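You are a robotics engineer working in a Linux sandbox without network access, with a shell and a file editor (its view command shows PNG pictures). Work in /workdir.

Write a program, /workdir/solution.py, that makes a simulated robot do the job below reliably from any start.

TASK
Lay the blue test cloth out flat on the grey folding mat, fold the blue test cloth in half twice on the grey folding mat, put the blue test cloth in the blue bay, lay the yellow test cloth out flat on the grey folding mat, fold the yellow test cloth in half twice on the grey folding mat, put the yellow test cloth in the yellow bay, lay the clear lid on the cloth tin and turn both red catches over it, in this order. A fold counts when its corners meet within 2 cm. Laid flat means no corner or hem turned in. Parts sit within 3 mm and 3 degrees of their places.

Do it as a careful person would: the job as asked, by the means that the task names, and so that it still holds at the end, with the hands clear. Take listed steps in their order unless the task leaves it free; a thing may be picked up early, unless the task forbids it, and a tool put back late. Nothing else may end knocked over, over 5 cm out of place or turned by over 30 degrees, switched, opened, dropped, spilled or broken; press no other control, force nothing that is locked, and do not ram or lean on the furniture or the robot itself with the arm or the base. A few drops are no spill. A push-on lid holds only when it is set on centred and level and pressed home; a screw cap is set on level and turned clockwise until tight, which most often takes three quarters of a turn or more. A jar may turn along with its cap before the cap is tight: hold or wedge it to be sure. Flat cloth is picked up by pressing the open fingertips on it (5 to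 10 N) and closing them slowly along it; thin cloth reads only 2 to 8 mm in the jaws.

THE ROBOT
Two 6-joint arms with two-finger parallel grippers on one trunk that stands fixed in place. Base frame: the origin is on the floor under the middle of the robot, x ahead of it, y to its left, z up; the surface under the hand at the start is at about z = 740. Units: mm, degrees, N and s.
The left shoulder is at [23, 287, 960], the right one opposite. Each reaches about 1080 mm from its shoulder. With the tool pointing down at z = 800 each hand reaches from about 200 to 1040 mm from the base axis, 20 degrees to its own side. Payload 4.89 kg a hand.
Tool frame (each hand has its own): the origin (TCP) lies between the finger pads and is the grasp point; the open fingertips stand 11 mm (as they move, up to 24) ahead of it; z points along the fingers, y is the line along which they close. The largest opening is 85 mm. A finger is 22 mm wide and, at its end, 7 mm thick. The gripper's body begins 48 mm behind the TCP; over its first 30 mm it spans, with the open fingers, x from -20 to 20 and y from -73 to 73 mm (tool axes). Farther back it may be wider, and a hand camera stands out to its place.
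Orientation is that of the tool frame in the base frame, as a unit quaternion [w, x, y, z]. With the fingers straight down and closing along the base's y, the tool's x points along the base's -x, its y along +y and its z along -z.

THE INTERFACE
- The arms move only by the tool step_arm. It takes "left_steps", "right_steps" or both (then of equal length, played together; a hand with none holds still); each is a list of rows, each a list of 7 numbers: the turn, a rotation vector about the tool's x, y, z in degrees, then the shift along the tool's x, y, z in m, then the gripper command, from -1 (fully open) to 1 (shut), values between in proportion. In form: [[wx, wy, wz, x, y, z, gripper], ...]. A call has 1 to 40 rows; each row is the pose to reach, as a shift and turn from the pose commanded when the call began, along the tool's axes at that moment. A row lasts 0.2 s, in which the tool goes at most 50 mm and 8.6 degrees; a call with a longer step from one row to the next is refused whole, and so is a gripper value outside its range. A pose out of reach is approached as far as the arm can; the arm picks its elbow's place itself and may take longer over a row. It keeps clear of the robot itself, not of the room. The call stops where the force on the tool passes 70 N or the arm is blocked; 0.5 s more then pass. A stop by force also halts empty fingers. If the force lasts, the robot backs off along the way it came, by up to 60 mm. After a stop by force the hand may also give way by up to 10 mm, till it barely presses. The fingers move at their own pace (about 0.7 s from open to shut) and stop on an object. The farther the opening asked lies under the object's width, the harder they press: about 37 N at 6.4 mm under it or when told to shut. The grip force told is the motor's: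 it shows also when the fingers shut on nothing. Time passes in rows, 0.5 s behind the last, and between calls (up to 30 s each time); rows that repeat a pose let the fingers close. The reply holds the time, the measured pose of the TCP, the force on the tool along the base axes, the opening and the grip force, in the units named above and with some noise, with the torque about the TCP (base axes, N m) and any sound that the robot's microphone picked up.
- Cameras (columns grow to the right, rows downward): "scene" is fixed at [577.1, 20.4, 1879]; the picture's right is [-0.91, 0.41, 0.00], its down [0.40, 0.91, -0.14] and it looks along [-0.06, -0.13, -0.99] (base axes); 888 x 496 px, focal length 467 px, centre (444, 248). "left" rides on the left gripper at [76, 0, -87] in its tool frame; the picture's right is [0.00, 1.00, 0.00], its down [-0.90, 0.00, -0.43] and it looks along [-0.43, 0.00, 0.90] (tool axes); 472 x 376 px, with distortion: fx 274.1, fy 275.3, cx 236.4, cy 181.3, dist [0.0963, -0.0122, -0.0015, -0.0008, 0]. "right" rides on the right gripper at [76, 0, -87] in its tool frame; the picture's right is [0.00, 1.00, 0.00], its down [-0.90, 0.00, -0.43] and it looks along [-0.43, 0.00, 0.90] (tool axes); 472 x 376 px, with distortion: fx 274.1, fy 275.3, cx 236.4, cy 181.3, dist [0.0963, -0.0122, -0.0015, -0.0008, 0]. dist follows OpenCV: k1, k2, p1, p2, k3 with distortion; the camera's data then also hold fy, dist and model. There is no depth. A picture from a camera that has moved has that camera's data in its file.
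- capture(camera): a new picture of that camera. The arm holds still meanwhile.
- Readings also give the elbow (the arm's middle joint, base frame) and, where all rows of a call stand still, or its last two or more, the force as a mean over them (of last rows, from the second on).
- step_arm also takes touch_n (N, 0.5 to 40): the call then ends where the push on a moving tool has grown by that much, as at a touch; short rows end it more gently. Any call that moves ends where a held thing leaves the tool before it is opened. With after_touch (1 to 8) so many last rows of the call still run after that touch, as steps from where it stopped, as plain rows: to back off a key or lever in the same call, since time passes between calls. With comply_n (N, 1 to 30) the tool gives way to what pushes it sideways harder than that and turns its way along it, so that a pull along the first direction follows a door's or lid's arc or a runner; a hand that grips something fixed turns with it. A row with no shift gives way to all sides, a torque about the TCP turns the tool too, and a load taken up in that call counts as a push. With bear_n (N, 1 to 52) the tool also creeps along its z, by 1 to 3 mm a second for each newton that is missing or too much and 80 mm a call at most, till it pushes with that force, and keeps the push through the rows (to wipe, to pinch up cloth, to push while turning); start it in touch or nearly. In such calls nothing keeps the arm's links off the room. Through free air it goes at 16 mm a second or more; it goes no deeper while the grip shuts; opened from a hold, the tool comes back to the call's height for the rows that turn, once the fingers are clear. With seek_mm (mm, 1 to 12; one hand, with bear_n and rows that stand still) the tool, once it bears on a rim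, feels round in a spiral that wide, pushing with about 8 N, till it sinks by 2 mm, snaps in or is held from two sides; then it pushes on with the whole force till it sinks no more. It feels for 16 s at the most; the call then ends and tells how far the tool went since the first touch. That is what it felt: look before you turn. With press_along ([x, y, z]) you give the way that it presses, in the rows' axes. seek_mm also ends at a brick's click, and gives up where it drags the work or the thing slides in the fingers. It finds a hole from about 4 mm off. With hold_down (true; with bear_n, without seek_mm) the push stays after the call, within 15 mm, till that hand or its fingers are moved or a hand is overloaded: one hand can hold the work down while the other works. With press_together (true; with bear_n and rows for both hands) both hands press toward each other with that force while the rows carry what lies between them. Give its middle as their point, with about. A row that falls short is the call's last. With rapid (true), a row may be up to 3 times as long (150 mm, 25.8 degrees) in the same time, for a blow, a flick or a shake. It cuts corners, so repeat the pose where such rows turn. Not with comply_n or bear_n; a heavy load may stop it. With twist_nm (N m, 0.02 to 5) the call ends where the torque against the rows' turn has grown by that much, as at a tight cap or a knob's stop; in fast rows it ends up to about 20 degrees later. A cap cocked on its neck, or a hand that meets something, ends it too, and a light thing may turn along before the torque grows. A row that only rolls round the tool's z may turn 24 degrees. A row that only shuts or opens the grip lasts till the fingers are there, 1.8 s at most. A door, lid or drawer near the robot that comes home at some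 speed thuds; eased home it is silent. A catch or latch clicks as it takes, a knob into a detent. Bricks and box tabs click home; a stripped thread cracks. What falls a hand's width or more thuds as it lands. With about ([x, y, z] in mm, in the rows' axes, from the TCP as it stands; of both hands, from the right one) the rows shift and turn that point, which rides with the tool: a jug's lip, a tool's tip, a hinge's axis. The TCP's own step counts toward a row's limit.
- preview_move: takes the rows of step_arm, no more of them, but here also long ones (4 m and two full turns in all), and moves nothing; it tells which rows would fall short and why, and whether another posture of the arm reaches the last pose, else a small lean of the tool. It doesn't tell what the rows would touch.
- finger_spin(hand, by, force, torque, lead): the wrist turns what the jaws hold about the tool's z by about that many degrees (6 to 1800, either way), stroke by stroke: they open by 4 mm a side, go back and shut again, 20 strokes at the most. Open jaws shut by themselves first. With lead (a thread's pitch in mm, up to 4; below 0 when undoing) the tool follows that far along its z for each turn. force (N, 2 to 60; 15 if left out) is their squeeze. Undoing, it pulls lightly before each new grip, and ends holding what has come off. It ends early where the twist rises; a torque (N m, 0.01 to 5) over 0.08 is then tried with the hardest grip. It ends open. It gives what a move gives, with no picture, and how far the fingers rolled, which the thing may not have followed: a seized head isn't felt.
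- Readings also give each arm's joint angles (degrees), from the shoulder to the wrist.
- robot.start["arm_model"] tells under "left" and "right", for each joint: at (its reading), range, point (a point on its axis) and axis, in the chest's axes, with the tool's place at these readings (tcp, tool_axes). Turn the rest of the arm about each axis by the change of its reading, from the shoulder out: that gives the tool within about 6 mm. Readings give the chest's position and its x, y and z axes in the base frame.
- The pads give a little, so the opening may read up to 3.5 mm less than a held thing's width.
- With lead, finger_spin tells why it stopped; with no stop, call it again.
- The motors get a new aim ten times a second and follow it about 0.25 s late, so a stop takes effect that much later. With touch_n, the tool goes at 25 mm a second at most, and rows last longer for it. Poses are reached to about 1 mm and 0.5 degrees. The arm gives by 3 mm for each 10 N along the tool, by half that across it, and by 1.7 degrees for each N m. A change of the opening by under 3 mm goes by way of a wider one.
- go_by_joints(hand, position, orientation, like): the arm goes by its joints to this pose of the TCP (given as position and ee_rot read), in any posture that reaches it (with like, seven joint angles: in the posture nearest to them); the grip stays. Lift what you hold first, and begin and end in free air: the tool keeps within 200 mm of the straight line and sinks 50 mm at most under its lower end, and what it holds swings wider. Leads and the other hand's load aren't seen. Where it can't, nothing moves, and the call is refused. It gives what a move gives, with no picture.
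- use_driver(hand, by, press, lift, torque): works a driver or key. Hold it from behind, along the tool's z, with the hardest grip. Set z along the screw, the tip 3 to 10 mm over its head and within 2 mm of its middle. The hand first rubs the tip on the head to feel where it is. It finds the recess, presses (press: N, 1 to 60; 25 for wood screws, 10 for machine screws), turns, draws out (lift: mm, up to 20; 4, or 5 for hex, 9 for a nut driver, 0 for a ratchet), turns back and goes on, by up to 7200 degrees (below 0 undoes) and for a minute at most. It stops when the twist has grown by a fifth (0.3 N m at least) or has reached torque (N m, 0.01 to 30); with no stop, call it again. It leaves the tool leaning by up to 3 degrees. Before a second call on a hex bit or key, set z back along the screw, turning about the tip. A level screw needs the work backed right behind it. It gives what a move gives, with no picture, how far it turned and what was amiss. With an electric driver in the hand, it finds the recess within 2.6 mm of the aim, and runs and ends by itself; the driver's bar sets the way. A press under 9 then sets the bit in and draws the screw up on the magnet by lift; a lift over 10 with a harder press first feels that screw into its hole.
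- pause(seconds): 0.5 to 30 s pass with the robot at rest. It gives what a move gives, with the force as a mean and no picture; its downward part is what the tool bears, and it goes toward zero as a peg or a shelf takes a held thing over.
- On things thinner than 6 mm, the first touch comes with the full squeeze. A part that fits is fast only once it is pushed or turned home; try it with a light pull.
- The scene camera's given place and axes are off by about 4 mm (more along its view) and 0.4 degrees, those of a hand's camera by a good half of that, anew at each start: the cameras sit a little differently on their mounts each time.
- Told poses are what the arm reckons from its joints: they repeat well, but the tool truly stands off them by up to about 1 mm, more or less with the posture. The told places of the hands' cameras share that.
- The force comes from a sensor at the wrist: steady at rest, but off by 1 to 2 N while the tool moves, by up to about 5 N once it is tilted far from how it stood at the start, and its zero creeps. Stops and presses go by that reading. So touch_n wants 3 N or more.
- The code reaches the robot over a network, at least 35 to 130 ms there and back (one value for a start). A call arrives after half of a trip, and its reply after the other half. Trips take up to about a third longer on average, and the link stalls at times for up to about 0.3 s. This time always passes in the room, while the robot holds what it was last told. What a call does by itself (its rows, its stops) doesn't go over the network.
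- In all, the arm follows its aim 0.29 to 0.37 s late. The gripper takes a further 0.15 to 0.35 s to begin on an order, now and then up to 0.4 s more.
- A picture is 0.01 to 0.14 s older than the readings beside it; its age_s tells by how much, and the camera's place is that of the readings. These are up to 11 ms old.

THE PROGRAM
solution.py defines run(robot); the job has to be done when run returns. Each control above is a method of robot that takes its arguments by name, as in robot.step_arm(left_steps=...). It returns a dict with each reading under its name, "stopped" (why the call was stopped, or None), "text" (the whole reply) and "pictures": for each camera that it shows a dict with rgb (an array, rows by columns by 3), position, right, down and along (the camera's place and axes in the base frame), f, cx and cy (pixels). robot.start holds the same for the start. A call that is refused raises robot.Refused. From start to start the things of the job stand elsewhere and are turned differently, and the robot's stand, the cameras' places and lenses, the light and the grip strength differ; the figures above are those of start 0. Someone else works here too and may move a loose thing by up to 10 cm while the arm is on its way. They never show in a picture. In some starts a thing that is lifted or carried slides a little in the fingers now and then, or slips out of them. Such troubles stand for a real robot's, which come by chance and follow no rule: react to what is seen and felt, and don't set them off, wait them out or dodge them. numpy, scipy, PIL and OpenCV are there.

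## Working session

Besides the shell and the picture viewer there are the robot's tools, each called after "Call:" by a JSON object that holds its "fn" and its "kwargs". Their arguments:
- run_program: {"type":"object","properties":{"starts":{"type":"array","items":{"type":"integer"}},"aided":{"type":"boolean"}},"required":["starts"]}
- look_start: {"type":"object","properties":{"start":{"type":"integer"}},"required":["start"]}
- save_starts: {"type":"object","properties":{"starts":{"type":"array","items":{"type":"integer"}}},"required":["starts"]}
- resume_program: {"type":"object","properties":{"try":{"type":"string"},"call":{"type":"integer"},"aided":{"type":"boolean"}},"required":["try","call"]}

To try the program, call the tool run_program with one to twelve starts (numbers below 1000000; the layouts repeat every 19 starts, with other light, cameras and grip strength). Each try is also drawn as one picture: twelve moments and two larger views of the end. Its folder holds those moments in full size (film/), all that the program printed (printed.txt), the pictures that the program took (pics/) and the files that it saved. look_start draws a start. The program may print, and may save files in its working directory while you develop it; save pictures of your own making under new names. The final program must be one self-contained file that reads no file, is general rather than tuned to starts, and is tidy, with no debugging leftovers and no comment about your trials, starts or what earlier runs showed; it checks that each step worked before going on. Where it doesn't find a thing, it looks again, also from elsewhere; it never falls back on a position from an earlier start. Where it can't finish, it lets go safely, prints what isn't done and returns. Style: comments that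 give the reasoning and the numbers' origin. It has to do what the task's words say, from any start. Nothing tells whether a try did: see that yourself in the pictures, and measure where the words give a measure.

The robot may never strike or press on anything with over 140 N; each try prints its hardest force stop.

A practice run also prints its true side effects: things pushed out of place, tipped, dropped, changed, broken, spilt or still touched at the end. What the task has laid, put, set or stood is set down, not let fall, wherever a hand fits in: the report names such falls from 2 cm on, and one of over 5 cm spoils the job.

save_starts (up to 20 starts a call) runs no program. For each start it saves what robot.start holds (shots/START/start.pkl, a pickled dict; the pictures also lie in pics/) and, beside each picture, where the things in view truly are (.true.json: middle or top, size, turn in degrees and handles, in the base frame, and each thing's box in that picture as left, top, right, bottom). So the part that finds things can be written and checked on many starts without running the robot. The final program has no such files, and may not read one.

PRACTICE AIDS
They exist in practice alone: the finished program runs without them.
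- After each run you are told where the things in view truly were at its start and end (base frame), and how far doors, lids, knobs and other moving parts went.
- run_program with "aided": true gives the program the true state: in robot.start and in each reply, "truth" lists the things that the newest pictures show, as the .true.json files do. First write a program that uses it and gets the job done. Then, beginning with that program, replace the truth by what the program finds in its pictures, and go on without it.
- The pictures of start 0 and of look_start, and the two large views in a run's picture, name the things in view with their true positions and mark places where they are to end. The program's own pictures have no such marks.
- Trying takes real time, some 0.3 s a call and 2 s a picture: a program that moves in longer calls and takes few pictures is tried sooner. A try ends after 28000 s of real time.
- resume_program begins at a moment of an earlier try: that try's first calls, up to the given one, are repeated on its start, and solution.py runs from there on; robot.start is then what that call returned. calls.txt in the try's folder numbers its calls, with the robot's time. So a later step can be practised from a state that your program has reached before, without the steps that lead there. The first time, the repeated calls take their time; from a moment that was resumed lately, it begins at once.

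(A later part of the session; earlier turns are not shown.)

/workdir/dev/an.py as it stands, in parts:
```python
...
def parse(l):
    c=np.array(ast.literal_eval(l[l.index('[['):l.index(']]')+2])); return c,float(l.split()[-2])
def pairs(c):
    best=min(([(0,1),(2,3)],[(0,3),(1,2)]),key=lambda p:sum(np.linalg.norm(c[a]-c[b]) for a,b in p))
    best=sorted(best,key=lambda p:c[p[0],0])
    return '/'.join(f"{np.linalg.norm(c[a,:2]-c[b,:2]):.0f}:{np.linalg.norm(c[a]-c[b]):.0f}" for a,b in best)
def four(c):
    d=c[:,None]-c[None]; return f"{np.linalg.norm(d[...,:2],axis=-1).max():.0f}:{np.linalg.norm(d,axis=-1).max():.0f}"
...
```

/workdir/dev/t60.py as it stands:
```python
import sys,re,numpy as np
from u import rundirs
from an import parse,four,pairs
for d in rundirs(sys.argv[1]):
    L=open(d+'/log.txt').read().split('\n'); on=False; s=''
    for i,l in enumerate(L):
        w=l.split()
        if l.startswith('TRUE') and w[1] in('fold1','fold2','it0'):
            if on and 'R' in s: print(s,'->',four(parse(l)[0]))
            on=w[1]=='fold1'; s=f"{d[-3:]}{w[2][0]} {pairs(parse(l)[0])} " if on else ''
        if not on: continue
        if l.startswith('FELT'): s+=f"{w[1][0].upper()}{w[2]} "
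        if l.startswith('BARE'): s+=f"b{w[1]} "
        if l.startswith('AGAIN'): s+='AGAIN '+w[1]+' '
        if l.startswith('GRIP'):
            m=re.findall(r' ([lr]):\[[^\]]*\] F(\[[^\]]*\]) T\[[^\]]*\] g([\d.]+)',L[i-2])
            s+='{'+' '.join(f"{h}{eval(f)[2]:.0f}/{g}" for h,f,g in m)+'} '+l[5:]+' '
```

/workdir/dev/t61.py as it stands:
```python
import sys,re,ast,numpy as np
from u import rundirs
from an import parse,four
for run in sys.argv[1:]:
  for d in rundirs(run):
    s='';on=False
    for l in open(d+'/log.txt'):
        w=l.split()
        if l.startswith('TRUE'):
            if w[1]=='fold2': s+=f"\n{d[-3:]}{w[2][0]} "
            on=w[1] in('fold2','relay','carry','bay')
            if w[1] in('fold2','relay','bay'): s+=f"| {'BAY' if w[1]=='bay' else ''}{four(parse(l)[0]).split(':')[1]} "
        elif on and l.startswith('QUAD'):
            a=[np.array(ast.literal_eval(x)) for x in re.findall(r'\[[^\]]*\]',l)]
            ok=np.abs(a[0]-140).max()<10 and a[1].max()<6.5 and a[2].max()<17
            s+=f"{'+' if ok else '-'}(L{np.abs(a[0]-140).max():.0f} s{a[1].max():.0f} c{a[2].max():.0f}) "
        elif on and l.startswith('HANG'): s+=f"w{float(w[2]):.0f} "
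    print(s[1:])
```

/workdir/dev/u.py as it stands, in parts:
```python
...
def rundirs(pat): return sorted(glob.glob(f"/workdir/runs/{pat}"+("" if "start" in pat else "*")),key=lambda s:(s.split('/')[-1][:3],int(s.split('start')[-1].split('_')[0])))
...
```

Call:
{"fn": "run_program", "kwargs": {"starts": [155,156,157,158,159,160,161,163,164,165,166,168], "aided": true}}

```text
start 155: the program ran to its end; ended at 635 s after 282 calls; force stops 0; side effects: none; picture: runs/068_start155/film.png
truly, at the start (base frame, mm): blue test cloth middle [908.0, 15.0, 755.0], its own corners [[817.0, 43.0, 741.0], [861.0, -47.0, 741.0], [941.0, -74.0, 741.0], [1033.0, 86.0, 747.0]], 34% lying open; grey folding mat top [595.0, -132.0, 742.0], turned -90.0 degrees; blue bay top [550.0, -492.0, 744.0], turned -90.0 degrees; yellow test cloth middle [892.0, -236.0, 755.0], its own corners [[882.0, -181.0, 740.0], [814.0, -237.0, 752.0], [911.0, -353.0, 741.0], [977.0, -240.0, 741.0]], 28% lying open; yellow bay top [730.0, -492.0, 744.0], turned -90.0 degrees; clear tin lid middle [714.0, 235.0, 757.0], turned -88.0 degrees; cloth tin middle [640.0, -492.0, 765.0], turned -90.0 degrees; front turn catch middle [448.0, -488.0, 800.0], turned to -0.0 degrees (shut 0.0, open 90.0); back turn catch middle [832.0, -488.0, 800.0], turned to 0.0 degrees (shut 0.0, open 90.0)
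truly, at the end (base frame, mm): blue test cloth middle [574.0, -99.0, 747.0], its own corners [[643.0, -38.0, 743.0], [640.0, -42.0, 745.0], [635.0, -38.0, 743.0], [643.0, -40.0, 743.0]], 26% lying open; grey folding mat top [595.0, -132.0, 742.0], turned -90.0 degrees; blue bay top [550.0, -492.0, 744.0], turned -90.0 degrees; yellow test cloth middle [892.0, -236.0, 755.0], its own corners [[882.0, -181.0, 740.0], [814.0, -237.0, 752.0], [911.0, -353.0, 741.0], [977.0, -240.0, 741.0]], 28% lying open; yellow bay top [730.0, -492.0, 744.0], turned -90.0 degrees; clear tin lid middle [639.0, -491.0, 798.0], turned -90.0 degrees; front turn catch middle [452.0, -492.0, 800.0], turned to 90.0 degrees (shut 0.0, open 90.0); cloth tin middle [640.0, -492.0, 765.0], turned -90.0 degrees; back turn catch middle [827.0, -492.0, 800.0], turned to 89.5 degrees (shut 0.0, open 90.0)
truly, parts that move: front turn catch turns from 0 (shut) to 90 (open) degrees: -0 at the start, -0 to 90 on the way, 90 at the end; back turn catch turns from 0 (shut) to 90 (open) degrees: 0 at the start, 0 to 89.5 on the way, 89.5 at the end

start 156: the program ran to its end; ended at 558 s after 254 calls; force stops 0; side effects: none; picture: runs/068_start156/film.png
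truly, at the start (base frame, mm): blue test cloth middle [859.0, 57.0, 754.0], its own corners [[763.0, 61.0, 741.0], [733.0, 14.0, 741.0], [908.0, -65.0, 764.0], [946.0, 132.0, 745.0]], 40% lying open; grey folding mat top [545.0, -82.0, 742.0], turned -90.0 degrees; blue bay top [500.0, -442.0, 744.0], turned -90.0 degrees; yellow test cloth middle [808.0, -184.0, 759.0], its own corners [[796.0, -154.0, 741.0], [749.0, -231.0, 741.0], [862.0, -292.0, 741.0], [882.0, -133.0, 741.0]], 27% lying open; yellow bay top [680.0, -442.0, 744.0], turned -90.0 degrees; clear tin lid middle [628.0, 296.0, 757.0], turned 103.0 degrees; front turn catch middle [398.0, -438.0, 800.0], turned to -0.0 degrees (shut 0.0, open 90.0); cloth tin middle [590.0, -442.0, 765.0], turned -90.0 degrees; back turn catch middle [782.0, -438.0, 800.0], turned to 0.0 degrees (shut 0.0, open 90.0)
truly, at the end (base frame, mm): blue test cloth middle [498.0, -443.0, 747.0], its own corners [[568.0, -385.0, 745.0], [569.0, -388.0, 745.0], [566.0, -386.0, 750.0], [562.0, -387.0, 745.0]], 26% lying open; grey folding mat top [545.0, -82.0, 742.0], turned -90.0 degrees; blue bay top [500.0, -442.0, 744.0], turned -90.0 degrees; yellow test cloth middle [533.0, -97.0, 747.0], its own corners [[403.0, -39.0, 743.0], [418.0, -34.0, 746.0], [655.0, -32.0, 743.0], [658.0, -35.0, 743.0]], 45% lying open; yellow bay top [680.0, -442.0, 744.0], turned -90.0 degrees; clear tin lid middle [628.0, 296.0, 757.0], turned 103.0 degrees; front turn catch middle [398.0, -438.0, 800.0], turned to 0.0 degrees (shut 0.0, open 90.0); cloth tin middle [590.0, -442.0, 765.0], turned -90.0 degrees; back turn catch middle [782.0, -438.0, 800.0], turned to 0.0 degrees (shut 0.0, open 90.0)
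truly, parts that move: front turn catch turns from 0 (shut) to 90 (open) degrees: -0 at the start, -0 to -0 on the way, 0 at the end; back turn catch turns from 0 (shut) to 90 (open) degrees: 0 at the start, 0 to 0 on the way, 0 at the end

start 157: the program ran to its end; ended at 603 s after 268 calls; force stops 0; side effects: none; picture: runs/068_start157/film.png
truly, at the start (base frame, mm): blue test cloth middle [875.0, 34.0, 754.0], its own corners [[784.0, 32.0, 741.0], [775.0, -30.0, 741.0], [936.0, -93.0, 746.0], [994.0, 109.0, 748.0]], 40% lying open; grey folding mat top [545.0, -82.0, 742.0], turned -90.0 degrees; blue bay top [500.0, -442.0, 744.0], turned -90.0 degrees; yellow test cloth middle [836.0, -211.0, 755.0], its own corners [[811.0, -181.0, 741.0], [755.0, -236.0, 756.0], [874.0, -328.0, 741.0], [922.0, -182.0, 741.0]], 32% lying open; yellow bay top [680.0, -442.0, 744.0], turned -90.0 degrees; clear tin lid middle [616.0, 320.0, 757.0], turned -86.0 degrees; front turn catch middle [398.0, -438.0, 800.0], turned to -0.0 degrees (shut 0.0, open 90.0); cloth tin middle [590.0, -442.0, 765.0], turned -90.0 degrees; back turn catch middle [782.0, -438.0, 800.0], turned to 0.0 degrees (shut 0.0, open 90.0)
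truly, at the end (base frame, mm): blue test cloth middle [497.0, -440.0, 748.0], its own corners [[567.0, -380.0, 755.0], [564.0, -391.0, 752.0], [557.0, -381.0, 745.0], [567.0, -382.0, 753.0]], 26% lying open; grey folding mat top [545.0, -82.0, 742.0], turned -90.0 degrees; blue bay top [500.0, -442.0, 744.0], turned -90.0 degrees; yellow test cloth middle [555.0, -107.0, 747.0], its own corners [[493.0, -45.0, 743.0], [492.0, -48.0, 753.0], [484.0, -44.0, 744.0], [486.0, -49.0, 743.0]], 26% lying open; yellow bay top [680.0, -442.0, 744.0], turned -90.0 degrees; clear tin lid middle [616.0, 320.0, 757.0], turned -86.0 degrees; front turn catch middle [398.0, -438.0, 800.0], turned to 0.0 degrees (shut 0.0, open 90.0); cloth tin middle [590.0, -442.0, 765.0], turned -90.0 degrees; back turn catch middle [782.0, -438.0, 800.0], turned to 0.0 degrees (shut 0.0, open 90.0)
truly, parts that move: front turn catch turns from 0 (shut) to 90 (open) degrees: -0 at the start, -0 to -0 on the way, 0 at the end; back turn catch turns from 0 (shut) to 90 (open) degrees: 0 at the start, 0 to 0 on the way, 0 at the end

start 158: the program ran to its end; ended at 557 s after 238 calls; force stops 0; side effects: none; picture: runs/068_start158/film.png
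truly, at the start (base frame, mm): blue test cloth middle [909.0, 57.0, 754.0], its own corners [[813.0, 61.0, 741.0], [783.0, 14.0, 741.0], [958.0, -65.0, 764.0], [996.0, 132.0, 745.0]], 40% lying open; grey folding mat top [595.0, -82.0, 742.0], turned -90.0 degrees; blue bay top [550.0, -442.0, 744.0], turned -90.0 degrees; yellow test cloth middle [979.0, -189.0, 755.0], its own corners [[943.0, -117.0, 746.0], [900.0, -213.0, 747.0], [989.0, -329.0, 741.0], [1083.0, -160.0, 741.0]], 33% lying open; yellow bay top [730.0, -442.0, 744.0], turned -90.0 degrees; clear tin lid middle [573.0, 175.0, 759.0], turned -19.0 degrees; front turn catch middle [448.0, -438.0, 800.0], turned to -0.0 degrees (shut 0.0, open 90.0); cloth tin middle [640.0, -442.0, 765.0], turned -90.0 degrees; back turn catch middle [832.0, -438.0, 800.0], turned to 0.0 degrees (shut 0.0, open 90.0)
truly, at the end (base frame, mm): blue test cloth middle [610.0, -100.0, 756.0], its own corners [[652.0, -48.0, 743.0], [644.0, -45.0, 744.0], [692.0, -83.0, 743.0], [675.0, -87.0, 743.0]], 27% lying open; grey folding mat top [595.0, -82.0, 742.0], turned -90.0 degrees; blue bay top [550.0, -442.0, 744.0], turned -90.0 degrees; yellow test cloth middle [979.0, -189.0, 755.0], its own corners [[943.0, -117.0, 746.0], [900.0, -213.0, 747.0], [989.0, -329.0, 741.0], [1083.0, -160.0, 741.0]], 33% lying open; yellow bay top [730.0, -442.0, 744.0], turned -90.0 degrees; clear tin lid middle [598.0, 282.0, 757.0], turned -90.0 degrees; front turn catch middle [448.0, -438.0, 800.0], turned to -0.0 degrees (shut 0.0, open 90.0); cloth tin middle [640.0, -442.0, 765.0], turned -90.0 degrees; back turn catch middle [832.0, -438.0, 800.0], turned to 0.0 degrees (shut 0.0, open 90.0)
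truly, parts that move: front turn catch turns from 0 (shut) to 90 (open) degrees: -0 at the start, -0 to -0 on the way, -0 at the end; back turn catch turns from 0 (shut) to 90 (open) degrees: 0 at the start, 0 to 0 on the way, 0 at the end

start 159: the program ran to its end; ended at 610 s after 277 calls; force stops 0; side effects: none; picture: runs/068_start159/film.png
truly, at the start (base frame, mm): blue test cloth middle [849.0, 49.0, 756.0], its own corners [[763.0, 72.0, 741.0], [780.0, 2.0, 741.0], [875.0, -49.0, 741.0], [972.0, 54.0, 747.0]], 31% lying open; grey folding mat top [495.0, -82.0, 742.0], turned -90.0 degrees; blue bay top [450.0, -442.0, 744.0], turned -90.0 degrees; yellow test cloth middle [864.0, -250.0, 758.0], its own corners [[855.0, -185.0, 740.0], [789.0, -264.0, 754.0], [903.0, -365.0, 741.0], [942.0, -220.0, 741.0]], 30% lying open; yellow bay top [630.0, -442.0, 744.0], turned -90.0 degrees; clear tin lid middle [509.0, 184.0, 759.0], turned -165.0 degrees; back turn catch middle [732.0, -438.0, 800.0], turned to 0.0 degrees (shut 0.0, open 90.0); cloth tin middle [540.0, -442.0, 765.0], turned -90.0 degrees; front turn catch middle [348.0, -438.0, 800.0], turned to -0.0 degrees (shut 0.0, open 90.0)
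truly, at the end (base frame, mm): blue test cloth middle [447.0, -441.0, 747.0], its own corners [[518.0, -385.0, 745.0], [520.0, -385.0, 750.0], [516.0, -380.0, 750.0], [512.0, -385.0, 745.0]], 26% lying open; grey folding mat top [495.0, -82.0, 742.0], turned -90.0 degrees; blue bay top [450.0, -442.0, 744.0], turned -90.0 degrees; yellow test cloth middle [478.0, -107.0, 754.0], its own corners [[441.0, -48.0, 743.0], [388.0, -107.0, 743.0], [454.0, -131.0, 743.0], [438.0, -53.0, 743.0]], 27% lying open; yellow bay top [630.0, -442.0, 744.0], turned -90.0 degrees; clear tin lid middle [497.0, 284.0, 757.0], turned -90.0 degrees; front turn catch middle [348.0, -438.0, 800.0], turned to 0.0 degrees (shut 0.0, open 90.0); cloth tin middle [540.0, -442.0, 765.0], turned -90.0 degrees; back turn catch middle [732.0, -438.0, 800.0], turned to 0.0 degrees (shut 0.0, open 90.0)
truly, parts that move: back turn catch turns from 0 (shut) to 90 (open) degrees: 0 at the start, 0 to 0 on the way, 0 at the end; front turn catch turns from 0 (shut) to 90 (open) degrees: -0 at the start, -0 to -0 on the way, 0 at the end

start 160: the program ran to its end; ended at 608 s after 282 calls; force stops 1, the hardest at 70 N; side effects: none; picture: runs/068_start160/film.png
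truly, at the start (base frame, mm): blue test cloth middle [822.0, 59.0, 754.0], its own corners [[733.0, 81.0, 741.0], [737.0, 17.0, 741.0], [808.0, -43.0, 741.0], [962.0, 77.0, 746.0]], 37% lying open; grey folding mat top [445.0, -82.0, 742.0], turned -90.0 degrees; blue bay top [400.0, -442.0, 744.0], turned -90.0 degrees; yellow test cloth middle [778.0, -223.0, 755.0], its own corners [[753.0, -172.0, 741.0], [705.0, -252.0, 755.0], [823.0, -334.0, 741.0], [899.0, -208.0, 741.0]], 33% lying open; yellow bay top [580.0, -442.0, 744.0], turned -90.0 degrees; clear tin lid middle [424.0, 197.0, 759.0], turned 175.0 degrees; back turn catch middle [682.0, -438.0, 800.0], turned to 0.0 degrees (shut 0.0, open 90.0); cloth tin middle [490.0, -442.0, 765.0], turned -90.0 degrees; front turn catch middle [298.0, -438.0, 800.0], turned to -0.0 degrees (shut 0.0, open 90.0)
truly, at the end (base frame, mm): blue test cloth middle [432.0, -99.0, 746.0], its own corners [[494.0, -36.0, 756.0], [499.0, -38.0, 744.0], [498.0, -36.0, 743.0], [493.0, -40.0, 743.0]], 26% lying open; grey folding mat top [445.0, -82.0, 742.0], turned -90.0 degrees; blue bay top [398.0, -441.0, 744.0], turned -90.0 degrees; yellow test cloth middle [778.0, -223.0, 755.0], its own corners [[753.0, -172.0, 741.0], [705.0, -252.0, 755.0], [823.0, -334.0, 741.0], [899.0, -208.0, 741.0]], 33% lying open; yellow bay top [578.0, -441.0, 744.0], turned -90.0 degrees; clear tin lid middle [487.0, -441.0, 798.0], turned 90.0 degrees; front turn catch middle [300.0, -441.0, 800.0], turned to 90.0 degrees (shut 0.0, open 90.0); cloth tin middle [488.0, -441.0, 765.0], turned -90.0 degrees; back turn catch middle [675.0, -442.0, 800.0], turned to 90.0 degrees (shut 0.0, open 90.0)
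truly, parts that move: back turn catch turns from 0 (shut) to 90 (open) degrees: 0 at the start, 0 to 90 on the way, 90 at the end; front turn catch turns from 0 (shut) to 90 (open) degrees: -0 at the start, -0 to 90 on the way, 90 at the end

start 161: the program ran to its end; ended at 609 s after 282 calls; force stops 0; side effects: none; picture: runs/068_start161/film.png
truly, at the start (base frame, mm): blue test cloth middle [772.0, -14.0, 756.0], its own corners [[679.0, 9.0, 741.0], [704.0, -58.0, 741.0], [792.0, -111.0, 741.0], [906.0, 26.0, 747.0]], 38% lying open; grey folding mat top [445.0, -132.0, 742.0], turned -90.0 degrees; blue bay top [400.0, -492.0, 744.0], turned -90.0 degrees; yellow test cloth middle [795.0, -276.0, 756.0], its own corners [[775.0, -221.0, 741.0], [724.0, -292.0, 762.0], [822.0, -393.0, 743.0], [876.0, -259.0, 741.0]], 30% lying open; yellow bay top [580.0, -492.0, 744.0], turned -90.0 degrees; clear tin lid middle [555.0, 242.0, 757.0], turned -89.0 degrees; back turn catch middle [682.0, -488.0, 800.0], turned to 0.0 degrees (shut 0.0, open 90.0); cloth tin middle [490.0, -492.0, 765.0], turned -90.0 degrees; front turn catch middle [298.0, -488.0, 800.0], turned to -0.0 degrees (shut 0.0, open 90.0)
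truly, at the end (base frame, mm): blue test cloth middle [425.0, -97.0, 746.0], its own corners [[488.0, -34.0, 743.0], [493.0, -35.0, 749.0], [490.0, -36.0, 749.0], [490.0, -38.0, 743.0]], 25% lying open; grey folding mat top [445.0, -132.0, 742.0], turned -90.0 degrees; blue bay top [400.0, -492.0, 744.0], turned -90.0 degrees; yellow test cloth middle [795.0, -276.0, 756.0], its own corners [[775.0, -221.0, 741.0], [724.0, -292.0, 762.0], [822.0, -393.0, 743.0], [876.0, -259.0, 741.0]], 30% lying open; yellow bay top [580.0, -492.0, 744.0], turned -90.0 degrees; clear tin lid middle [489.0, -492.0, 798.0], turned -90.0 degrees; front turn catch middle [302.0, -492.0, 800.0], turned to 90.0 degrees (shut 0.0, open 90.0); cloth tin middle [490.0, -492.0, 765.0], turned -90.0 degrees; back turn catch middle [677.0, -492.0, 800.0], turned to 90.0 degrees (shut 0.0, open 90.0)
truly, parts that move: back turn catch turns from 0 (shut) to 90 (open) degrees: 0 at the start, 0 to 90 on the way, 90 at the end; front turn catch turns from 0 (shut) to 90 (open) degrees: -0 at the start, -0 to 90 on the way, 90 at the end

start 163: the program ran to its end; ended at 632 s after 289 calls; force stops 0; side effects: none; picture: runs/068_start163/film.png
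truly, at the start (base frame, mm): blue test cloth middle [909.0, 57.0, 754.0], its own corners [[813.0, 61.0, 741.0], [783.0, 14.0, 741.0], [958.0, -65.0, 764.0], [996.0, 132.0, 745.0]], 40% lying open; grey folding mat top [595.0, -82.0, 742.0], turned -90.0 degrees; blue bay top [550.0, -442.0, 744.0], turned -90.0 degrees; yellow test cloth middle [959.0, -198.0, 755.0], its own corners [[952.0, -151.0, 741.0], [881.0, -191.0, 759.0], [962.0, -324.0, 741.0], [1038.0, -199.0, 741.0]], 27% lying open; yellow bay top [730.0, -442.0, 744.0], turned -90.0 degrees; clear tin lid middle [708.0, 286.0, 757.0], turned 98.0 degrees; front turn catch middle [448.0, -438.0, 800.0], turned to -0.0 degrees (shut 0.0, open 90.0); cloth tin middle [640.0, -442.0, 765.0], turned -90.0 degrees; back turn catch middle [832.0, -438.0, 800.0], turned to 0.0 degrees (shut 0.0, open 90.0)
truly, at the end (base frame, mm): blue test cloth middle [548.0, -440.0, 749.0], its own corners [[614.0, -379.0, 757.0], [615.0, -389.0, 745.0], [619.0, -386.0, 745.0], [621.0, -381.0, 752.0]], 26% lying open; grey folding mat top [595.0, -82.0, 742.0], turned -90.0 degrees; blue bay top [550.0, -442.0, 744.0], turned -90.0 degrees; yellow test cloth middle [733.0, -441.0, 748.0], its own corners [[667.0, -387.0, 745.0], [661.0, -384.0, 745.0], [659.0, -382.0, 746.0], [664.0, -388.0, 747.0]], 26% lying open; yellow bay top [730.0, -442.0, 744.0], turned -90.0 degrees; clear tin lid middle [639.0, -441.0, 798.0], turned 90.0 degrees; front turn catch middle [452.0, -442.0, 800.0], turned to 90.0 degrees (shut 0.0, open 90.0); cloth tin middle [640.0, -442.0, 765.0], turned -90.0 degrees; back turn catch middle [827.0, -442.0, 800.0], turned to 90.0 degrees (shut 0.0, open 90.0)
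truly, parts that move: front turn catch turns from 0 (shut) to 90 (open) degrees: -0 at the start, -0 to 90 on the way, 90 at the end; back turn catch turns from 0 (shut) to 90 (open) degrees: 0 at the start, 0 to 90 on the way, 90 at the end

start 164: the program ran to its end; ended at 612 s after 271 calls; force stops 0; side effects: none; picture: runs/068_start164/film.png
truly, at the start (base frame, mm): blue test cloth middle [847.0, -9.0, 757.0], its own corners [[756.0, -13.0, 741.0], [760.0, -91.0, 741.0], [868.0, -118.0, 743.0], [964.0, 82.0, 743.0]], 40% lying open; grey folding mat top [495.0, -182.0, 742.0], turned -90.0 degrees; blue bay top [450.0, -542.0, 744.0], turned -90.0 degrees; yellow test cloth middle [796.0, -295.0, 756.0], its own corners [[789.0, -234.0, 740.0], [718.0, -294.0, 756.0], [820.0, -417.0, 741.0], [882.0, -293.0, 741.0]], 28% lying open; yellow bay top [630.0, -542.0, 744.0], turned -90.0 degrees; clear tin lid middle [527.0, 79.0, 759.0], turned 161.0 degrees; front turn catch middle [348.0, -538.0, 800.0], turned to -0.0 degrees (shut 0.0, open 90.0); cloth tin middle [540.0, -542.0, 765.0], turned -90.0 degrees; back turn catch middle [732.0, -538.0, 800.0], turned to 0.0 degrees (shut 0.0, open 90.0)
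truly, at the end (base frame, mm): blue test cloth middle [473.0, -132.0, 748.0], its own corners [[531.0, -73.0, 743.0], [541.0, -77.0, 743.0], [540.0, -67.0, 744.0], [537.0, -80.0, 756.0]], 26% lying open; grey folding mat top [495.0, -182.0, 742.0], turned -90.0 degrees; blue bay top [450.0, -542.0, 744.0], turned -90.0 degrees; yellow test cloth middle [796.0, -295.0, 756.0], its own corners [[789.0, -234.0, 740.0], [718.0, -294.0, 756.0], [820.0, -417.0, 741.0], [882.0, -293.0, 741.0]], 28% lying open; yellow bay top [630.0, -542.0, 744.0], turned -90.0 degrees; clear tin lid middle [503.0, 184.0, 757.0], turned 90.0 degrees; front turn catch middle [348.0, -538.0, 800.0], turned to -0.0 degrees (shut 0.0, open 90.0); cloth tin middle [540.0, -542.0, 765.0], turned -90.0 degrees; back turn catch middle [732.0, -538.0, 800.0], turned to 0.0 degrees (shut 0.0, open 90.0)
truly, parts that move: front turn catch turns from 0 (shut) to 90 (open) degrees: -0 at the start, -0 to -0 on the way, -0 at the end; back turn catch turns from 0 (shut) to 90 (open) degrees: 0 at the start, 0 to 0 on the way, 0 at the end

start 165: the program ran to its end; ended at 556 s after 244 calls; force stops 0; side effects: none; picture: runs/068_start165/film.png
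truly, at the start (base frame, mm): blue test cloth middle [887.0, 69.0, 755.0], its own corners [[797.0, 79.0, 741.0], [808.0, -7.0, 741.0], [912.0, -24.0, 741.0], [1024.0, 121.0, 742.0]], 36% lying open; grey folding mat top [545.0, -82.0, 742.0], turned -90.0 degrees; blue bay top [500.0, -442.0, 744.0], turned -90.0 degrees; yellow test cloth middle [919.0, -206.0, 761.0], its own corners [[910.0, -151.0, 754.0], [866.0, -249.0, 741.0], [972.0, -317.0, 741.0], [994.0, -158.0, 741.0]], 25% lying open; yellow bay top [680.0, -442.0, 744.0], turned -90.0 degrees; clear tin lid middle [562.0, 241.0, 758.0], turned 90.0 degrees; front turn catch middle [398.0, -438.0, 800.0], turned to -0.0 degrees (shut 0.0, open 90.0); cloth tin middle [590.0, -442.0, 765.0], turned -90.0 degrees; back turn catch middle [782.0, -438.0, 800.0], turned to 0.0 degrees (shut 0.0, open 90.0)
truly, at the end (base frame, mm): blue test cloth middle [528.0, -66.0, 744.0], its own corners [[400.0, 72.0, 745.0], [674.0, 52.0, 745.0], [659.0, -200.0, 748.0], [395.0, -180.0, 743.0]], 95% lying open; grey folding mat top [545.0, -82.0, 742.0], turned -90.0 degrees; blue bay top [500.0, -442.0, 744.0], turned -90.0 degrees; yellow test cloth middle [919.0, -206.0, 761.0], its own corners [[910.0, -151.0, 754.0], [866.0, -249.0, 741.0], [972.0, -317.0, 741.0], [994.0, -158.0, 741.0]], 25% lying open; yellow bay top [680.0, -442.0, 744.0], turned -90.0 degrees; clear tin lid middle [562.0, 241.0, 758.0], turned 90.0 degrees; front turn catch middle [398.0, -438.0, 800.0], turned to -0.0 degrees (shut 0.0, open 90.0); cloth tin middle [590.0, -442.0, 765.0], turned -90.0 degrees; back turn catch middle [782.0, -438.0, 800.0], turned to 0.0 degrees (shut 0.0, open 90.0)
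truly, parts that move: front turn catch turns from 0 (shut) to 90 (open) degrees: -0 at the start, -0 to -0 on the way, -0 at the end; back turn catch turns from 0 (shut) to 90 (open) degrees: 0 at the start, 0 to 0 on the way, 0 at the end

start 166: the program ran to its end; ended at 563 s after 240 calls; force stops 0; side effects: none; picture: runs/068_start166/film.png
truly, at the start (base frame, mm): blue test cloth middle [809.0, 57.0, 754.0], its own corners [[713.0, 61.0, 741.0], [683.0, 14.0, 741.0], [858.0, -65.0, 764.0], [896.0, 132.0, 745.0]], 40% lying open; grey folding mat top [495.0, -82.0, 742.0], turned -90.0 degrees; blue bay top [450.0, -442.0, 744.0], turned -90.0 degrees; yellow test cloth middle [839.0, -201.0, 754.0], its own corners [[796.0, -133.0, 753.0], [770.0, -227.0, 748.0], [889.0, -316.0, 742.0], [905.0, -158.0, 741.0]], 32% lying open; yellow bay top [630.0, -442.0, 744.0], turned -90.0 degrees; clear tin lid middle [683.0, 293.0, 757.0], turned 90.0 degrees; back turn catch middle [732.0, -438.0, 800.0], turned to 0.0 degrees (shut 0.0, open 90.0); cloth tin middle [540.0, -442.0, 765.0], turned -90.0 degrees; front turn catch middle [348.0, -438.0, 800.0], turned to -0.0 degrees (shut 0.0, open 90.0)
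truly, at the end (base frame, mm): blue test cloth middle [576.0, -114.0, 748.0], its own corners [[439.0, -84.0, 747.0], [621.0, 46.0, 742.0], [496.0, -142.0, 748.0], [587.0, -153.0, 755.0]], 46% lying open; grey folding mat top [495.0, -82.0, 742.0], turned -90.0 degrees; blue bay top [450.0, -442.0, 744.0], turned -90.0 degrees; yellow test cloth middle [839.0, -201.0, 754.0], its own corners [[796.0, -133.0, 753.0], [770.0, -227.0, 748.0], [889.0, -316.0, 742.0], [905.0, -158.0, 741.0]], 32% lying open; yellow bay top [630.0, -442.0, 744.0], turned -90.0 degrees; clear tin lid middle [683.0, 293.0, 757.0], turned 90.0 degrees; front turn catch middle [348.0, -438.0, 800.0], turned to -0.0 degrees (shut 0.0, open 90.0); cloth tin middle [540.0, -442.0, 765.0], turned -90.0 degrees; back turn catch middle [732.0, -438.0, 800.0], turned to 0.0 degrees (shut 0.0, open 90.0)
truly, parts that move: back turn catch turns from 0 (shut) to 90 (open) degrees: 0 at the start, 0 to 0 on the way, 0 at the end; front turn catch turns from 0 (shut) to 90 (open) degrees: -0 at the start, -0 to -0 on the way, -0 at the end

start 168: the program ran to its end; ended at 556 s after 261 calls; force stops 1, the hardest at 70 N; side effects: none; picture: runs/068_start168/film.png
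truly, at the start (base frame, mm): blue test cloth middle [759.0, 31.0, 755.0], its own corners [[669.0, 41.0, 741.0], [680.0, -29.0, 741.0], [808.0, -88.0, 745.0], [884.0, 72.0, 747.0]], 35% lying open; grey folding mat top [445.0, -82.0, 742.0], turned -90.0 degrees; blue bay top [400.0, -442.0, 744.0], turned -90.0 degrees; yellow test cloth middle [781.0, -218.0, 757.0], its own corners [[761.0, -162.0, 741.0], [714.0, -238.0, 765.0], [810.0, -343.0, 741.0], [861.0, -201.0, 741.0]], 28% lying open; yellow bay top [580.0, -442.0, 744.0], turned -90.0 degrees; clear tin lid middle [545.0, 304.0, 757.0], turned -93.0 degrees; front turn catch middle [298.0, -438.0, 800.0], turned to -0.0 degrees (shut 0.0, open 90.0); cloth tin middle [490.0, -442.0, 765.0], turned -90.0 degrees; back turn catch middle [682.0, -438.0, 800.0], turned to 0.0 degrees (shut 0.0, open 90.0)
truly, at the end (base frame, mm): blue test cloth middle [442.0, -99.0, 744.0], its own corners [[581.0, 25.0, 744.0], [316.0, 26.0, 756.0], [304.0, -173.0, 744.0], [552.0, -160.0, 743.0]], 86% lying open; grey folding mat top [445.0, -82.0, 742.0], turned -90.0 degrees; blue bay top [397.0, -441.0, 744.0], turned -90.0 degrees; yellow test cloth middle [781.0, -218.0, 757.0], its own corners [[761.0, -162.0, 741.0], [714.0, -238.0, 765.0], [810.0, -343.0, 741.0], [861.0, -201.0, 741.0]], 28% lying open; yellow bay top [577.0, -442.0, 744.0], turned -90.0 degrees; clear tin lid middle [486.0, -441.0, 798.0], turned -90.0 degrees; front turn catch middle [300.0, -441.0, 800.0], turned to 90.0 degrees (shut 0.0, open 90.0); cloth tin middle [487.0, -442.0, 765.0], turned -90.0 degrees; back turn catch middle [675.0, -442.0, 800.0], turned to 90.0 degrees (shut 0.0, open 90.0)
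truly, parts that move: front turn catch turns from 0 (shut) to 90 (open) degrees: -0 at the start, -0 to 90 on the way, 90 at the end; back turn catch turns from 0 (shut) to 90 (open) degrees: 0 at the start, 0 to 90 on the way, 90 at the end
```

```bash
cd /workdir/dev; python3 an.py 068 | cut -c1-600; python3 t61.py 068; python3 t60.py 068; grep -h PROBE ../runs/068*160/log.txt | cut -c1-300; grep -c click ../runs/068*/log.txt
```

```text
 DONE
155b f>32 B>#52 h>53 n>64 B>94 ~99 | z10 F1 2:7/4:4 b-2 F2 10:11 [ 0 29 2.2] r 8:9 [ 0 29 2.2] r 9:10 [ 0 31 2.2] r 11:11 [ 0 33 3.0] r 11:12 REDO
155b B>56 h>68 h>91 ~94 h>97 ~100 i100 | z3 F1 3:3/4:4 b0 F2 8:8 Trouble: time t=635
156b f>48 B>74 h>93 ~99 | z10 F1 6:8/19:19 b2 b0 F2 10:10 [ 0 21 2.0] r 6:6 [ 0 21 2.4] bay 7:7 S(100 4 2) 
156y f>#41 B>75 h>92 ~98 | z1 F1 5:5/7:7 b1 !F2 103:103 REDO
156y B>61 B>87 ~90 h>97 | z8 F1 2:3/2:3 b2 !!| z8 F1 16:16/4:4 REDOTrouble: time t=558
157b f>#44 h>60 h>#95 ~97 i98 h>98 ~100 h>97 ~100 | z17 F1 2:4/5:5 b6 b4 b0 F2 17:18 [ 0 20 1.9] r 11:14 [ 0 21 1.9] bay 12:14 S(100 4 1) 
157y f>#35 B>61 B>91 ~95 h>97 ~98 i99 | z7 F1 4:13/2:2 b0 F2 13:13 [ 0 29 2.4] r 12:13 [ 0 33 2.4] r 11:14 [ 0 32 2.4] r 9:13 REDOTrouble: time t=603
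158b f>42 B>65 B>97 ~100 | z8 F1 2:2/5:11 b6 b-0 F2 25:26 [ 0 44 2.2] r 44:46 [ 0 48 1.4] r 126:126 REDO
158b B>42 B>60 h>92 ~96 h>95 ~96 h>96 ~98 i100 | z1 F1 3:3/4:4 b0 F2 8:11 [ 0 39 1.4] r 61:61 REDOTrouble: time t=556
159b f>50 B>94 ~99 | z1 F1 5:6/3:3 b4 b4 b-0 F2 8:9 [ 0 26 2.4] r 9:10 [ 0 23 2.4] bay 8:9 S(100 4 2) 
159y f>#(slip)23 f>43 B>95 ~100 | z5 F1 2:2/4:4 b4 b0 F2 21:21 [ 0 41 2.8] r 80:80 REDO
159y B>!47 n>50 B>93 ~99 | z3 F1 1:1/5:6 b1 F2 20:20 [ 0 47 2.0] r 84:84 REDOTrouble: time t=610
(stop) DONE
160b f>30 h>43 B>(reach)43 n>!43 f>47 B>69 B>90 ~92 h>95 ~96 i98 h>F94 ~97 i99 h>97 ~98 | z11 F1 12:12/2:11 b0 F2 12:16 [ 0 25 2.0] r 8:14 [ 0 23 2.4] bay 6:14 REDOTrouble: time t=608
 DONE
161b f>45 h>64 h>94 ~96 i98 h>94 ~99 | z4 F1 3:3/4:7 b6 b0 F2 7:10 [ 0 23 2.8] r 5:11 [ 0 23 2.8] bay 7:12 REDO
161b B>45 B>48 n>88 ~96 i90 h>93 ~98 i98 | z6 F1 5:11/2:2 b0 F2 5:8 Trouble: time t=609
163b f>63 B>74 h>93 ~97 h>88 h>94 ~99 | z8 F1 11:13/2:3 b1 F2 10:12 [ 0 23 2.4] r 8:13 [ 0 24 2.4] bay 10:16 S(100 4 1) 
163y f>26 B>#55 B>92 ~99 | z9 F1 6:10/3:3 b1 F2 5:6 [ 0 24 2.4] r 12:12 [ 0 24 2.4] bay 10:10 S(100 5 1) (slip) DONE t=632
164b f>41 B>60 B>77 B>85 h>#99 ~100 (slip)!| z9 F1 45:45/5:15 b0 F2 28:35 [ 0 34 2.4] r 12:19 [ 0 42 2.4] r 13:20 REDO
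164b B>60 B>69 B>74 h>91 ~93 h>98 ~99 i99 h>F97 ~97 h>100 | z9 F1 3:4/8:16 b2 F2 13:18 Trouble: time t=612
165b f>41 B>61 h>95 ~97 i99 h>99 ~98 | z7 F1 1:2/5:7 b0 F2 15:20 !r 23:26 [ 0 68 1.6] r 95:96 REDO
165b B>45 n>!44 f>55 B>96 ~99 | z20 F1 1:1/10:24 b0 F2 14:27 [ 0 48 1.9] r 43:45 REDO
165b B>74 B>#94 ~95 Trouble: time t=556
166b f>51 B>82 h>97 ~100 | z17 F1 4:6/6:6 b2 F2 134:134 REDO
166b B>49 B>48 n>(slip)!46 f>#33 B>49 h>83 h>97 ~97 i98 | z4 F1 8:9/7:7 b4 b0 F2 16:18 [ 0 45 2.1] r 66:66 REDO
166b h>46 Trouble: time t=563
 DONE
168b f>22 f>30 B>29 n>!29 f>39 B>(stop)48 h>80 h>95 ~97 | z1 F1 2:2/10:10 b3 b1 F2 108:108 REDO
168b B>48 n>55 B>86 Trouble: time t=556
155b | 11 +(L5 s4 c11) w29 | 9 +(L7 s4 c10) w29 | 10 -(L11 s4 c9) w31 | 11 +(L9 s3 c9) w33 | 12 -(L12 s4 c8) 
155b | 8 +(L5 s3 c10) 
156b | 10 +(L6 s3 c9) w21 | 6 +(L6 s3 c8) w21 | BAY7 
156y | 103 -(L29 s22 c22) 
157b | 18 +(L6 s4 c12) w20 | 14 +(L8 s2 c9) w21 | BAY14 
157y | 13 +(L3 s4 c9) w29 | 13 -(L12 s3 c10) w33 | 14 -(L11 s3 c9) w32 | 13 -(L10 s3 c9) 
158b | 26 -(L19 s6 c18) w44 | 46 -(L12 s6 c10) w48 | 126 -(L38 s17 c25) 
158b | 11 +(L5 s3 c7) w39 | 61 -(L39 s14 c17) 
159b | 9 +(L6 s2 c10) w26 | 10 +(L7 s3 c9) w23 | BAY9 
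159y | 21 -(L20 s4 c10) w41 | 80 -(L12 s13 c12) 
159y | 20 -(L10 s7 c11) w47 | 84 -(L60 s20 c29) 
160b | 16 +(L8 s2 c10) w25 | 14 +(L5 s2 c10) w23 | BAY14 
161b | 10 +(L6 s2 c9) w23 | 11 +(L8 s3 c8) w23 | BAY12 
161b | 8 +(L7 s2 c8) 
163b | 12 +(L3 s2 c11) w23 | 13 +(L5 s2 c10) w24 | BAY16 
163y | 6 +(L8 s3 c8) w24 | 12 +(L8 s2 c8) w24 | BAY10 
164b | 35 +(L7 s6 c11) w34 | 19 -(L12 s3 c9) w42 | 20 -(L14 s4 c9) 
164b | 18 +(L5 s3 c10) 
165b | 20 +(L7 s6 c14) | 26 -(L8 s7 c13) w68 | 96 -(L38 s18 c27) 
165b | 27 +(L10 s3 c10) w48 | 45 -(L13 s5 c12) 
166b | 134 -(L67 s38 c37) 
166b | 18 -(L14 s6 c12) w45 | 66 -(L45 s20 c28) 
168b | 108 -(L33 s18 c30) 
155b 2:7/4:4 R5.6 L1.4 b-1.5 L7.0 {l4/3.7 r4/1.5} 1.5 3.7  -> 10:11
155b 3:3/4:4 R5.4 L3.1 b0.5 L7.6 {l1/3.0 r1/1.5} 1.5 3.0  -> 8:8
156b 6:8/19:19 R5.5 L1.8 b2.0 L2.4 b0.5 L8.8 {l1/3.3 r1/1.5} 1.5 3.3  -> 10:10
156y 5:5/7:7 R7.5 L1.6 b1.0 L9.4 {l1/0.0 r0/1.5} 1.5 0.0 AGAIN left L10.7 {l2/2.0} 2.0  -> 103:103
156y 2:3/2:3 R5.5 L1.3 b1.5 L9.9 {l1/0.0 r3/7.3} 2.0 0.0 AGAIN left L10.1 {l1/0.9} 0.9  -> 255:255
157b 2:4/5:5 R5.7 L1.3 b6.5 L2.4 b3.5 L2.7 b0.5 L10.4 {l2/3.1 r0/1.9} 1.9 3.1  -> 17:18
157y 4:13/2:2 R4.7 L2.7 b0.5 L9.1 {l4/3.1 r3/1.6} 1.6 3.1  -> 13:13
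158b 2:2/5:11 R6.2 L3.0 b6.5 L3.8 b-0.5 L8.7 {l2/2.2 r0/1.4} 1.4 2.2  -> 25:26
158b 3:3/4:4 R2.7 L3.2 b0.0 L3.6 {l5/2.5 r3/1.4} 1.4 2.5  -> 8:11
159b 5:6/3:3 R5.6 L1.6 b3.5 L1.1 b3.5 L1.1 b-0.5 L6.6 {l8/7.6 r0/1.6} 1.6 2.8  -> 8:9
159y 2:2/4:4 R5.3 L1.0 b4.0 L2.6 b0.0 L8.6 {l4/1.6 r2/1.6} 1.6 1.2  -> 21:21
159y 1:1/5:6 R5.9 L0.4 L5.0 b1.0 L10.7 {l4/8.0 r0/1.6} 1.6 2.8  -> 20:20
160b 12:12/2:11 R6.1 L2.5 b0.0 L7.0 {l6/2.4 r2/1.6} 1.6 2.0  -> 12:16
161b 3:3/4:7 R6.3 L2.0 b6.0 L3.5 b0.0 L7.6 {l2/3.6 r1/1.7} 1.7 3.1  -> 7:10
161b 5:11/2:2 R6.8 L0.8 L5.1 b0.5 L8.4 {l4/3.6 r0/1.7} 1.7 3.6  -> 5:8
163b 11:13/2:3 R5.6 L2.9 b1.0 L8.1 {l2/6.0 r1/2.0} 2.0 3.2  -> 10:12
163y 6:10/3:3 R7.0 L5.1 b1.0 L8.5 {l2/4.1 r-0/2.0} 2.0 4.1  -> 5:6
164b 45:45/5:15 R1.9 L1.2 b0.5 L6.9 {l1/2.4 r1/1.5} 1.5 2.4  -> 28:35
164b 3:4/8:16 R5.3 L0.7 L4.9 b1.5 L7.8 {l6/2.4 r1/1.5} 1.5 2.4  -> 13:18
165b 1:2/5:7 R5.0 L0.8 L4.4 b0.0 L8.0 {l3/1.9 r3/1.6} 1.6 1.9  -> 15:20
165b 1:1/10:24 R3.5 L2.5 b0.0 L7.4 {l3/2.4 r4/1.6} 1.6 2.4  -> 14:27
166b 4:6/6:6 R4.7 L1.6 b1.5 L7.9 {l2/1.6 r-0/1.6} 1.6 1.6  -> 134:134
166b 8:9/7:7 R5.9 L1.1 b4.5 L1.2 b0.5 L7.0 {l5/6.9 r0/1.6} 1.6 2.1  -> 16:18
168b 2:2/10:10 R9.1 L1.8 b3.0 L2.7 b1.0 L7.2 {l2/2.0 r1/1.7} 1.7 2.0  -> 108:108
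PROBE 0 799 [294.3, -440.6] right hand would fall short: row 1 (row 1: the arm would meet the robot's body; short by 19.0 mm and 0.0 degrees; no clear posture reaches the last pose from here; it does with the tool turned by [0.0, 15.0, -2.0] degrees about the base axes)
PROBE 0 775 [294.3, -440.6] right hand would fall short: row 1 (row 1: the arm would meet the robot's body; short by 32.0 mm and 0.0 degrees; no clear posture reaches the last pose from here; it does with the tool turned by [0.0, 15.0, -2.0] degrees about the base axes)
PROBE 3 799 [294.3, -440.6] right hand would fall short: row 1 (row 1: the arm would meet the robot's body; short by 4.0 mm and 0.0 degrees; no clear posture reaches the last pose from here; it does with the tool turned by [0.0, 15.0, -2.0] degrees about the base axes)
PROBE 3 775 [294.3, -440.6] right hand would fall short: row 1 (row 1: the arm would meet the robot's body; short by 18.0 mm and 0.0 degrees; no clear posture reaches the last pose from here; it does with the tool turned by [0.0, 15.0, -2.0] degrees about the base axes)
PROBE 6 799 [294.3, -440.6] every row is in reach
PROBE 6 775 [294.3, -440.6] right hand would fall short: row 1 (row 1: the arm would meet the robot's body; short by 3.0 mm and 0.0 degrees; no clear posture reaches the last pose from here; it does with the tool turned by [0.0, 15.0, -2.0] degrees about the base axes)
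PROBE 9 799 [294.3, -440.6] every row is in reach
PROBE 9 775 [294.3, -440.6] every row is in reach
../runs/068_start155/log.txt:2
../runs/068_start156/log.txt:0
../runs/068_start157/log.txt:0
../runs/068_start158/log.txt:0
../runs/068_start159/log.txt:0
../runs/068_start160/log.txt:2
../runs/068_start161/log.txt:2
../runs/068_start163/log.txt:2
../runs/068_start164/log.txt:0
../runs/068_start165/log.txt:0
../runs/068_start166/log.txt:0
../runs/068_start168/log.txt:2
```

```bash
cd /workdir/dev; cat > t63.py <<'E'
import sys,re,numpy as np
from u import rundirs
from an import parse,four,pairs
rows=[]
for run in sys.argv[1:]:
  for d in rundirs(run):
    L=open(d+'/log.txt').read().split('\n'); cur=None
    for i,l in enumerate(L):
        w=l.split()
        if l.startswith('MOUNT'): mount=l[6:]
        if l.startswith('TRUE'):
            if w[1]=='fold1':
                c=parse(l)[0]; cur=dict(id=f"{run}/{d[-3:]}{w[2][0]}",f1=pairs(c),g=[],e=[],w=[],b=[],hem=[],c=c); rows.append(cur)
            elif w[1]=='it0': cur=None
            elif cur and w[1] in('fold2','relay','bay'): cur['e'].append(int(four(parse(l)[0]).split(':')[1]))
        if cur:
            if l.startswith('GRIP') and not cur['e']: cur['g'].append([float(x) for x in w[1:]])
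            if l.startswith('HANG'): cur['w'].append(round(float(w[2])))
            if l.startswith('BARE'): cur['b'].append(float(w[1]))
            if l.startswith('HEM'): cur['hem'].append(float(w[1]))
rows=[r for r in rows if r['g'] and len(r['g'])==1 and r['e']]
for r in sorted(rows,key=lambda r:r['g'][0][1]):
    print(r['id'],r['f1'].ljust(12),'R/L',r['g'][0],'b',r['b'],'err',r['e'][:4],'w',r['w'][:3])
E
python3 t63.py 065 066 068
```

```text
068/159y 2:2/4:4      R/L [1.6, 1.2] b [4.0, 0.0] err [21, 80] w [41]
065/151b 4:5/3:3      R/L [1.6, 1.6] b [-1.5] err [114] w []
066/165y 2:2/3:3      R/L [1.6, 1.6] b [0.0] err [140] w []
068/166b 4:6/6:6      R/L [1.6, 1.6] b [1.5] err [134] w []
065/153b 11:11/11:15  R/L [1.7, 1.7] b [-0.5] err [38, 100] w [48]
068/165b 1:2/5:7      R/L [1.6, 1.9] b [0.0] err [20, 26, 96] w [68]
065/144b 6:6/3:3      R/L [1.6, 2.0] b [0.0] err [11, 10, 7, 13] w [32, 15, 26]
065/147b 2:2/5:5      R/L [1.7, 2.0] b [-1.0] err [97] w []
065/149b 9:9/11:11    R/L [2.0, 2.0] b [-2.0] err [61, 28, 14, 11] w [35, 15, 13]
065/153b 11:16/15:15  R/L [2.0, 2.0] b [-4.0] err [27, 61, 117] w [36, 48]
066/159b 7:26/8:8     R/L [1.6, 2.0] b [-0.5] err [38, 27, 30, 43] w [37, 37, 21]
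068/160b 12:12/2:11   R/L [1.6, 2.0] b [0.0] err [16, 14, 14] w [25, 23]
068/168b 2:2/10:10    R/L [1.7, 2.0] b [3.0, 1.0] err [108] w []
066/166b 7:7/5:6      R/L [1.6, 2.1] b [0.5] err [33, 22, 29, 31] w [35, 24, 29]
068/166b 8:9/7:7      R/L [1.6, 2.1] b [4.5, 0.5] err [18, 66] w [45]
066/158b 5:5/9:9      R/L [1.4, 2.2] b [0.0] err [11, 33, 48, 50] w [34, 23, 17]
068/158b 2:2/5:11     R/L [1.4, 2.2] b [6.5, -0.5] err [26, 46, 126] w [44, 48]
066/167y 6:6/2:6      R/L [1.6, 2.3] b [0.0] err [10, 33, 59, 55] w [69, 56, 42]
065/144y 5:5/11:11    R/L [1.6, 2.4] b [-0.5] err [17, 27, 39, 39] w [37, 42, 41]
066/156b 3:3/7:8      R/L [2.4, 2.4] b [1.0] err [34, 16, 14, 17] w [38, 33, 27]
066/159b 6:6/23:23    R/L [2.0, 2.4] b [0.0] err [17, 46, 56, 87] w [38, 39, 39]
066/163b 5:6/3:3      R/L [1.5, 2.4] b [5.0, 0.5] err [9, 9, 12, 11] w [40, 20, 20]
068/164b 45:45/5:15   R/L [1.5, 2.4] b [0.5] err [35, 19, 20] w [34, 42]
068/164b 3:4/8:16     R/L [1.5, 2.4] b [1.5] err [18] w []
068/165b 1:1/10:24    R/L [1.6, 2.4] b [0.0] err [27, 45] w [48]
065/154b 5:11/4:4     R/L [1.4, 2.5] b [0.0] err [19, 16, 16, 14] w [24, 24, 14]
066/158b 1:14/7:7     R/L [1.4, 2.5] b [6.5, 0.0] err [17, 56, 68, 81] w [34, 32, 37]
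068/158b 3:3/4:4      R/L [1.4, 2.5] b [0.0] err [11, 61] w [39]
065/146b 4:7/2:6      R/L [1.6, 2.7] b [-0.5] err [12, 10, 10, 9] w [19, 10, 11]
065/150b 1:1/2:2      R/L [1.7, 2.7] b [-0.5] err [17, 13, 14, 7] w [47, 15, 10]
065/148b 4:4/2:2      R/L [1.5, 2.8] b [0.0] err [10, 7, 7, 8] w [14, 11, 7]
065/152b 2:2/5:5      R/L [1.6, 2.8] b [0.0] err [10, 12, 11, 8] w [37, 27, 20]
066/160y 6:6/1:1      R/L [1.6, 2.8] b [0.5] err [13, 15, 13, 14] w [37, 32, 32]
066/161b 4:5/0:2      R/L [1.7, 2.8] b [-1.0] err [11, 25, 29, 25] w [34, 33, 32]
066/161b 9:18/2:2     R/L [1.7, 2.8] b [0.0] err [12, 8, 8] w [13, 14]
066/166b 5:9/2:2      R/L [1.6, 2.8] b [4.5, 4.0, 0.5] err [15, 16, 28, 27] w [34, 62, 33]
066/167b 6:11/1:1     R/L [1.6, 2.8] b [0.0] err [13, 8, 13] w [23, 24]
068/159b 5:6/3:3      R/L [1.6, 2.8] b [3.5, 3.5, -0.5] err [9, 10, 9] w [26, 23]
068/159y 1:1/5:6      R/L [1.6, 2.8] b [1.0] err [20, 84] w [47]
066/165b 1:1/4:4      R/L [1.6, 2.9] b [-0.5] err [28, 16, 12, 17] w [40, 38, 13]
068/155b 3:3/4:4      R/L [1.5, 3.0] b [0.5] err [8] w []
065/149y 1:1/6:6      R/L [1.6, 3.1] b [0.0] err [12, 9, 8, 6] w [28, 30, 21]
066/157b 7:8/15:23    R/L [1.6, 3.1] b [0.0] err [25, 54, 78, 122] w [44, 53, 34]
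066/161y 1:2/12:17    R/L [1.7, 3.1] b [1.0] err [11, 25, 36, 33] w [39, 42, 44]
068/157b 2:4/5:5      R/L [1.9, 3.1] b [6.5, 3.5, 0.5] err [18, 14, 14] w [20, 21]
068/157y 4:13/2:2     R/L [1.6, 3.1] b [0.5] err [13, 13, 14, 13] w [29, 33, 32]
068/161b 3:3/4:7      R/L [1.7, 3.1] b [6.0, 0.0] err [10, 11, 12] w [23, 23]
065/145b 2:5/2:7      R/L [1.6, 3.2] b [-0.5] err [14, 10, 9, 9] w [25, 11, 9]
065/145y 3:3/6:6      R/L [1.6, 3.2] b [-1.0] err [16, 38, 9, 10] w [61, 26, 13]
066/163y 6:6/4:9      R/L [2.0, 3.2] b [-0.5] err [21, 40, 46, 67] w [77, 71, 71]
066/167y 4:4/2:7      R/L [1.6, 3.2] b [7.0, -0.5] err [10, 26, 22, 29] w [41, 39, 39]
068/163b 11:13/2:3    R/L [2.0, 3.2] b [1.0] err [12, 13, 16] w [23, 24]
066/156y 13:20/6:9    R/L [1.5, 3.3] b [1.5] err [21, 22, 26, 26] w [31, 33, 35]
068/156b 6:8/19:19    R/L [1.5, 3.3] b [2.0, 0.5] err [10, 6, 7] w [21, 21]
068/161b 5:11/2:2     R/L [1.7, 3.6] b [0.5] err [8] w []
068/155b 2:7/4:4      R/L [1.5, 3.7] b [-1.5] err [11, 9, 10, 11] w [29, 29, 31]
066/164b 3:3/1:2      R/L [1.5, 4.0] b [5.0, 6.0, 0.5] err [10, 45, 48, 67] w [36, 48, 46]
068/163y 6:10/3:3     R/L [2.0, 4.1] b [1.0] err [6, 12, 10] w [24, 24]
066/162y 1:1/4:4      R/L [1.6, 4.8] b [0.5] err [10, 33, 10] w [22, 24]
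```

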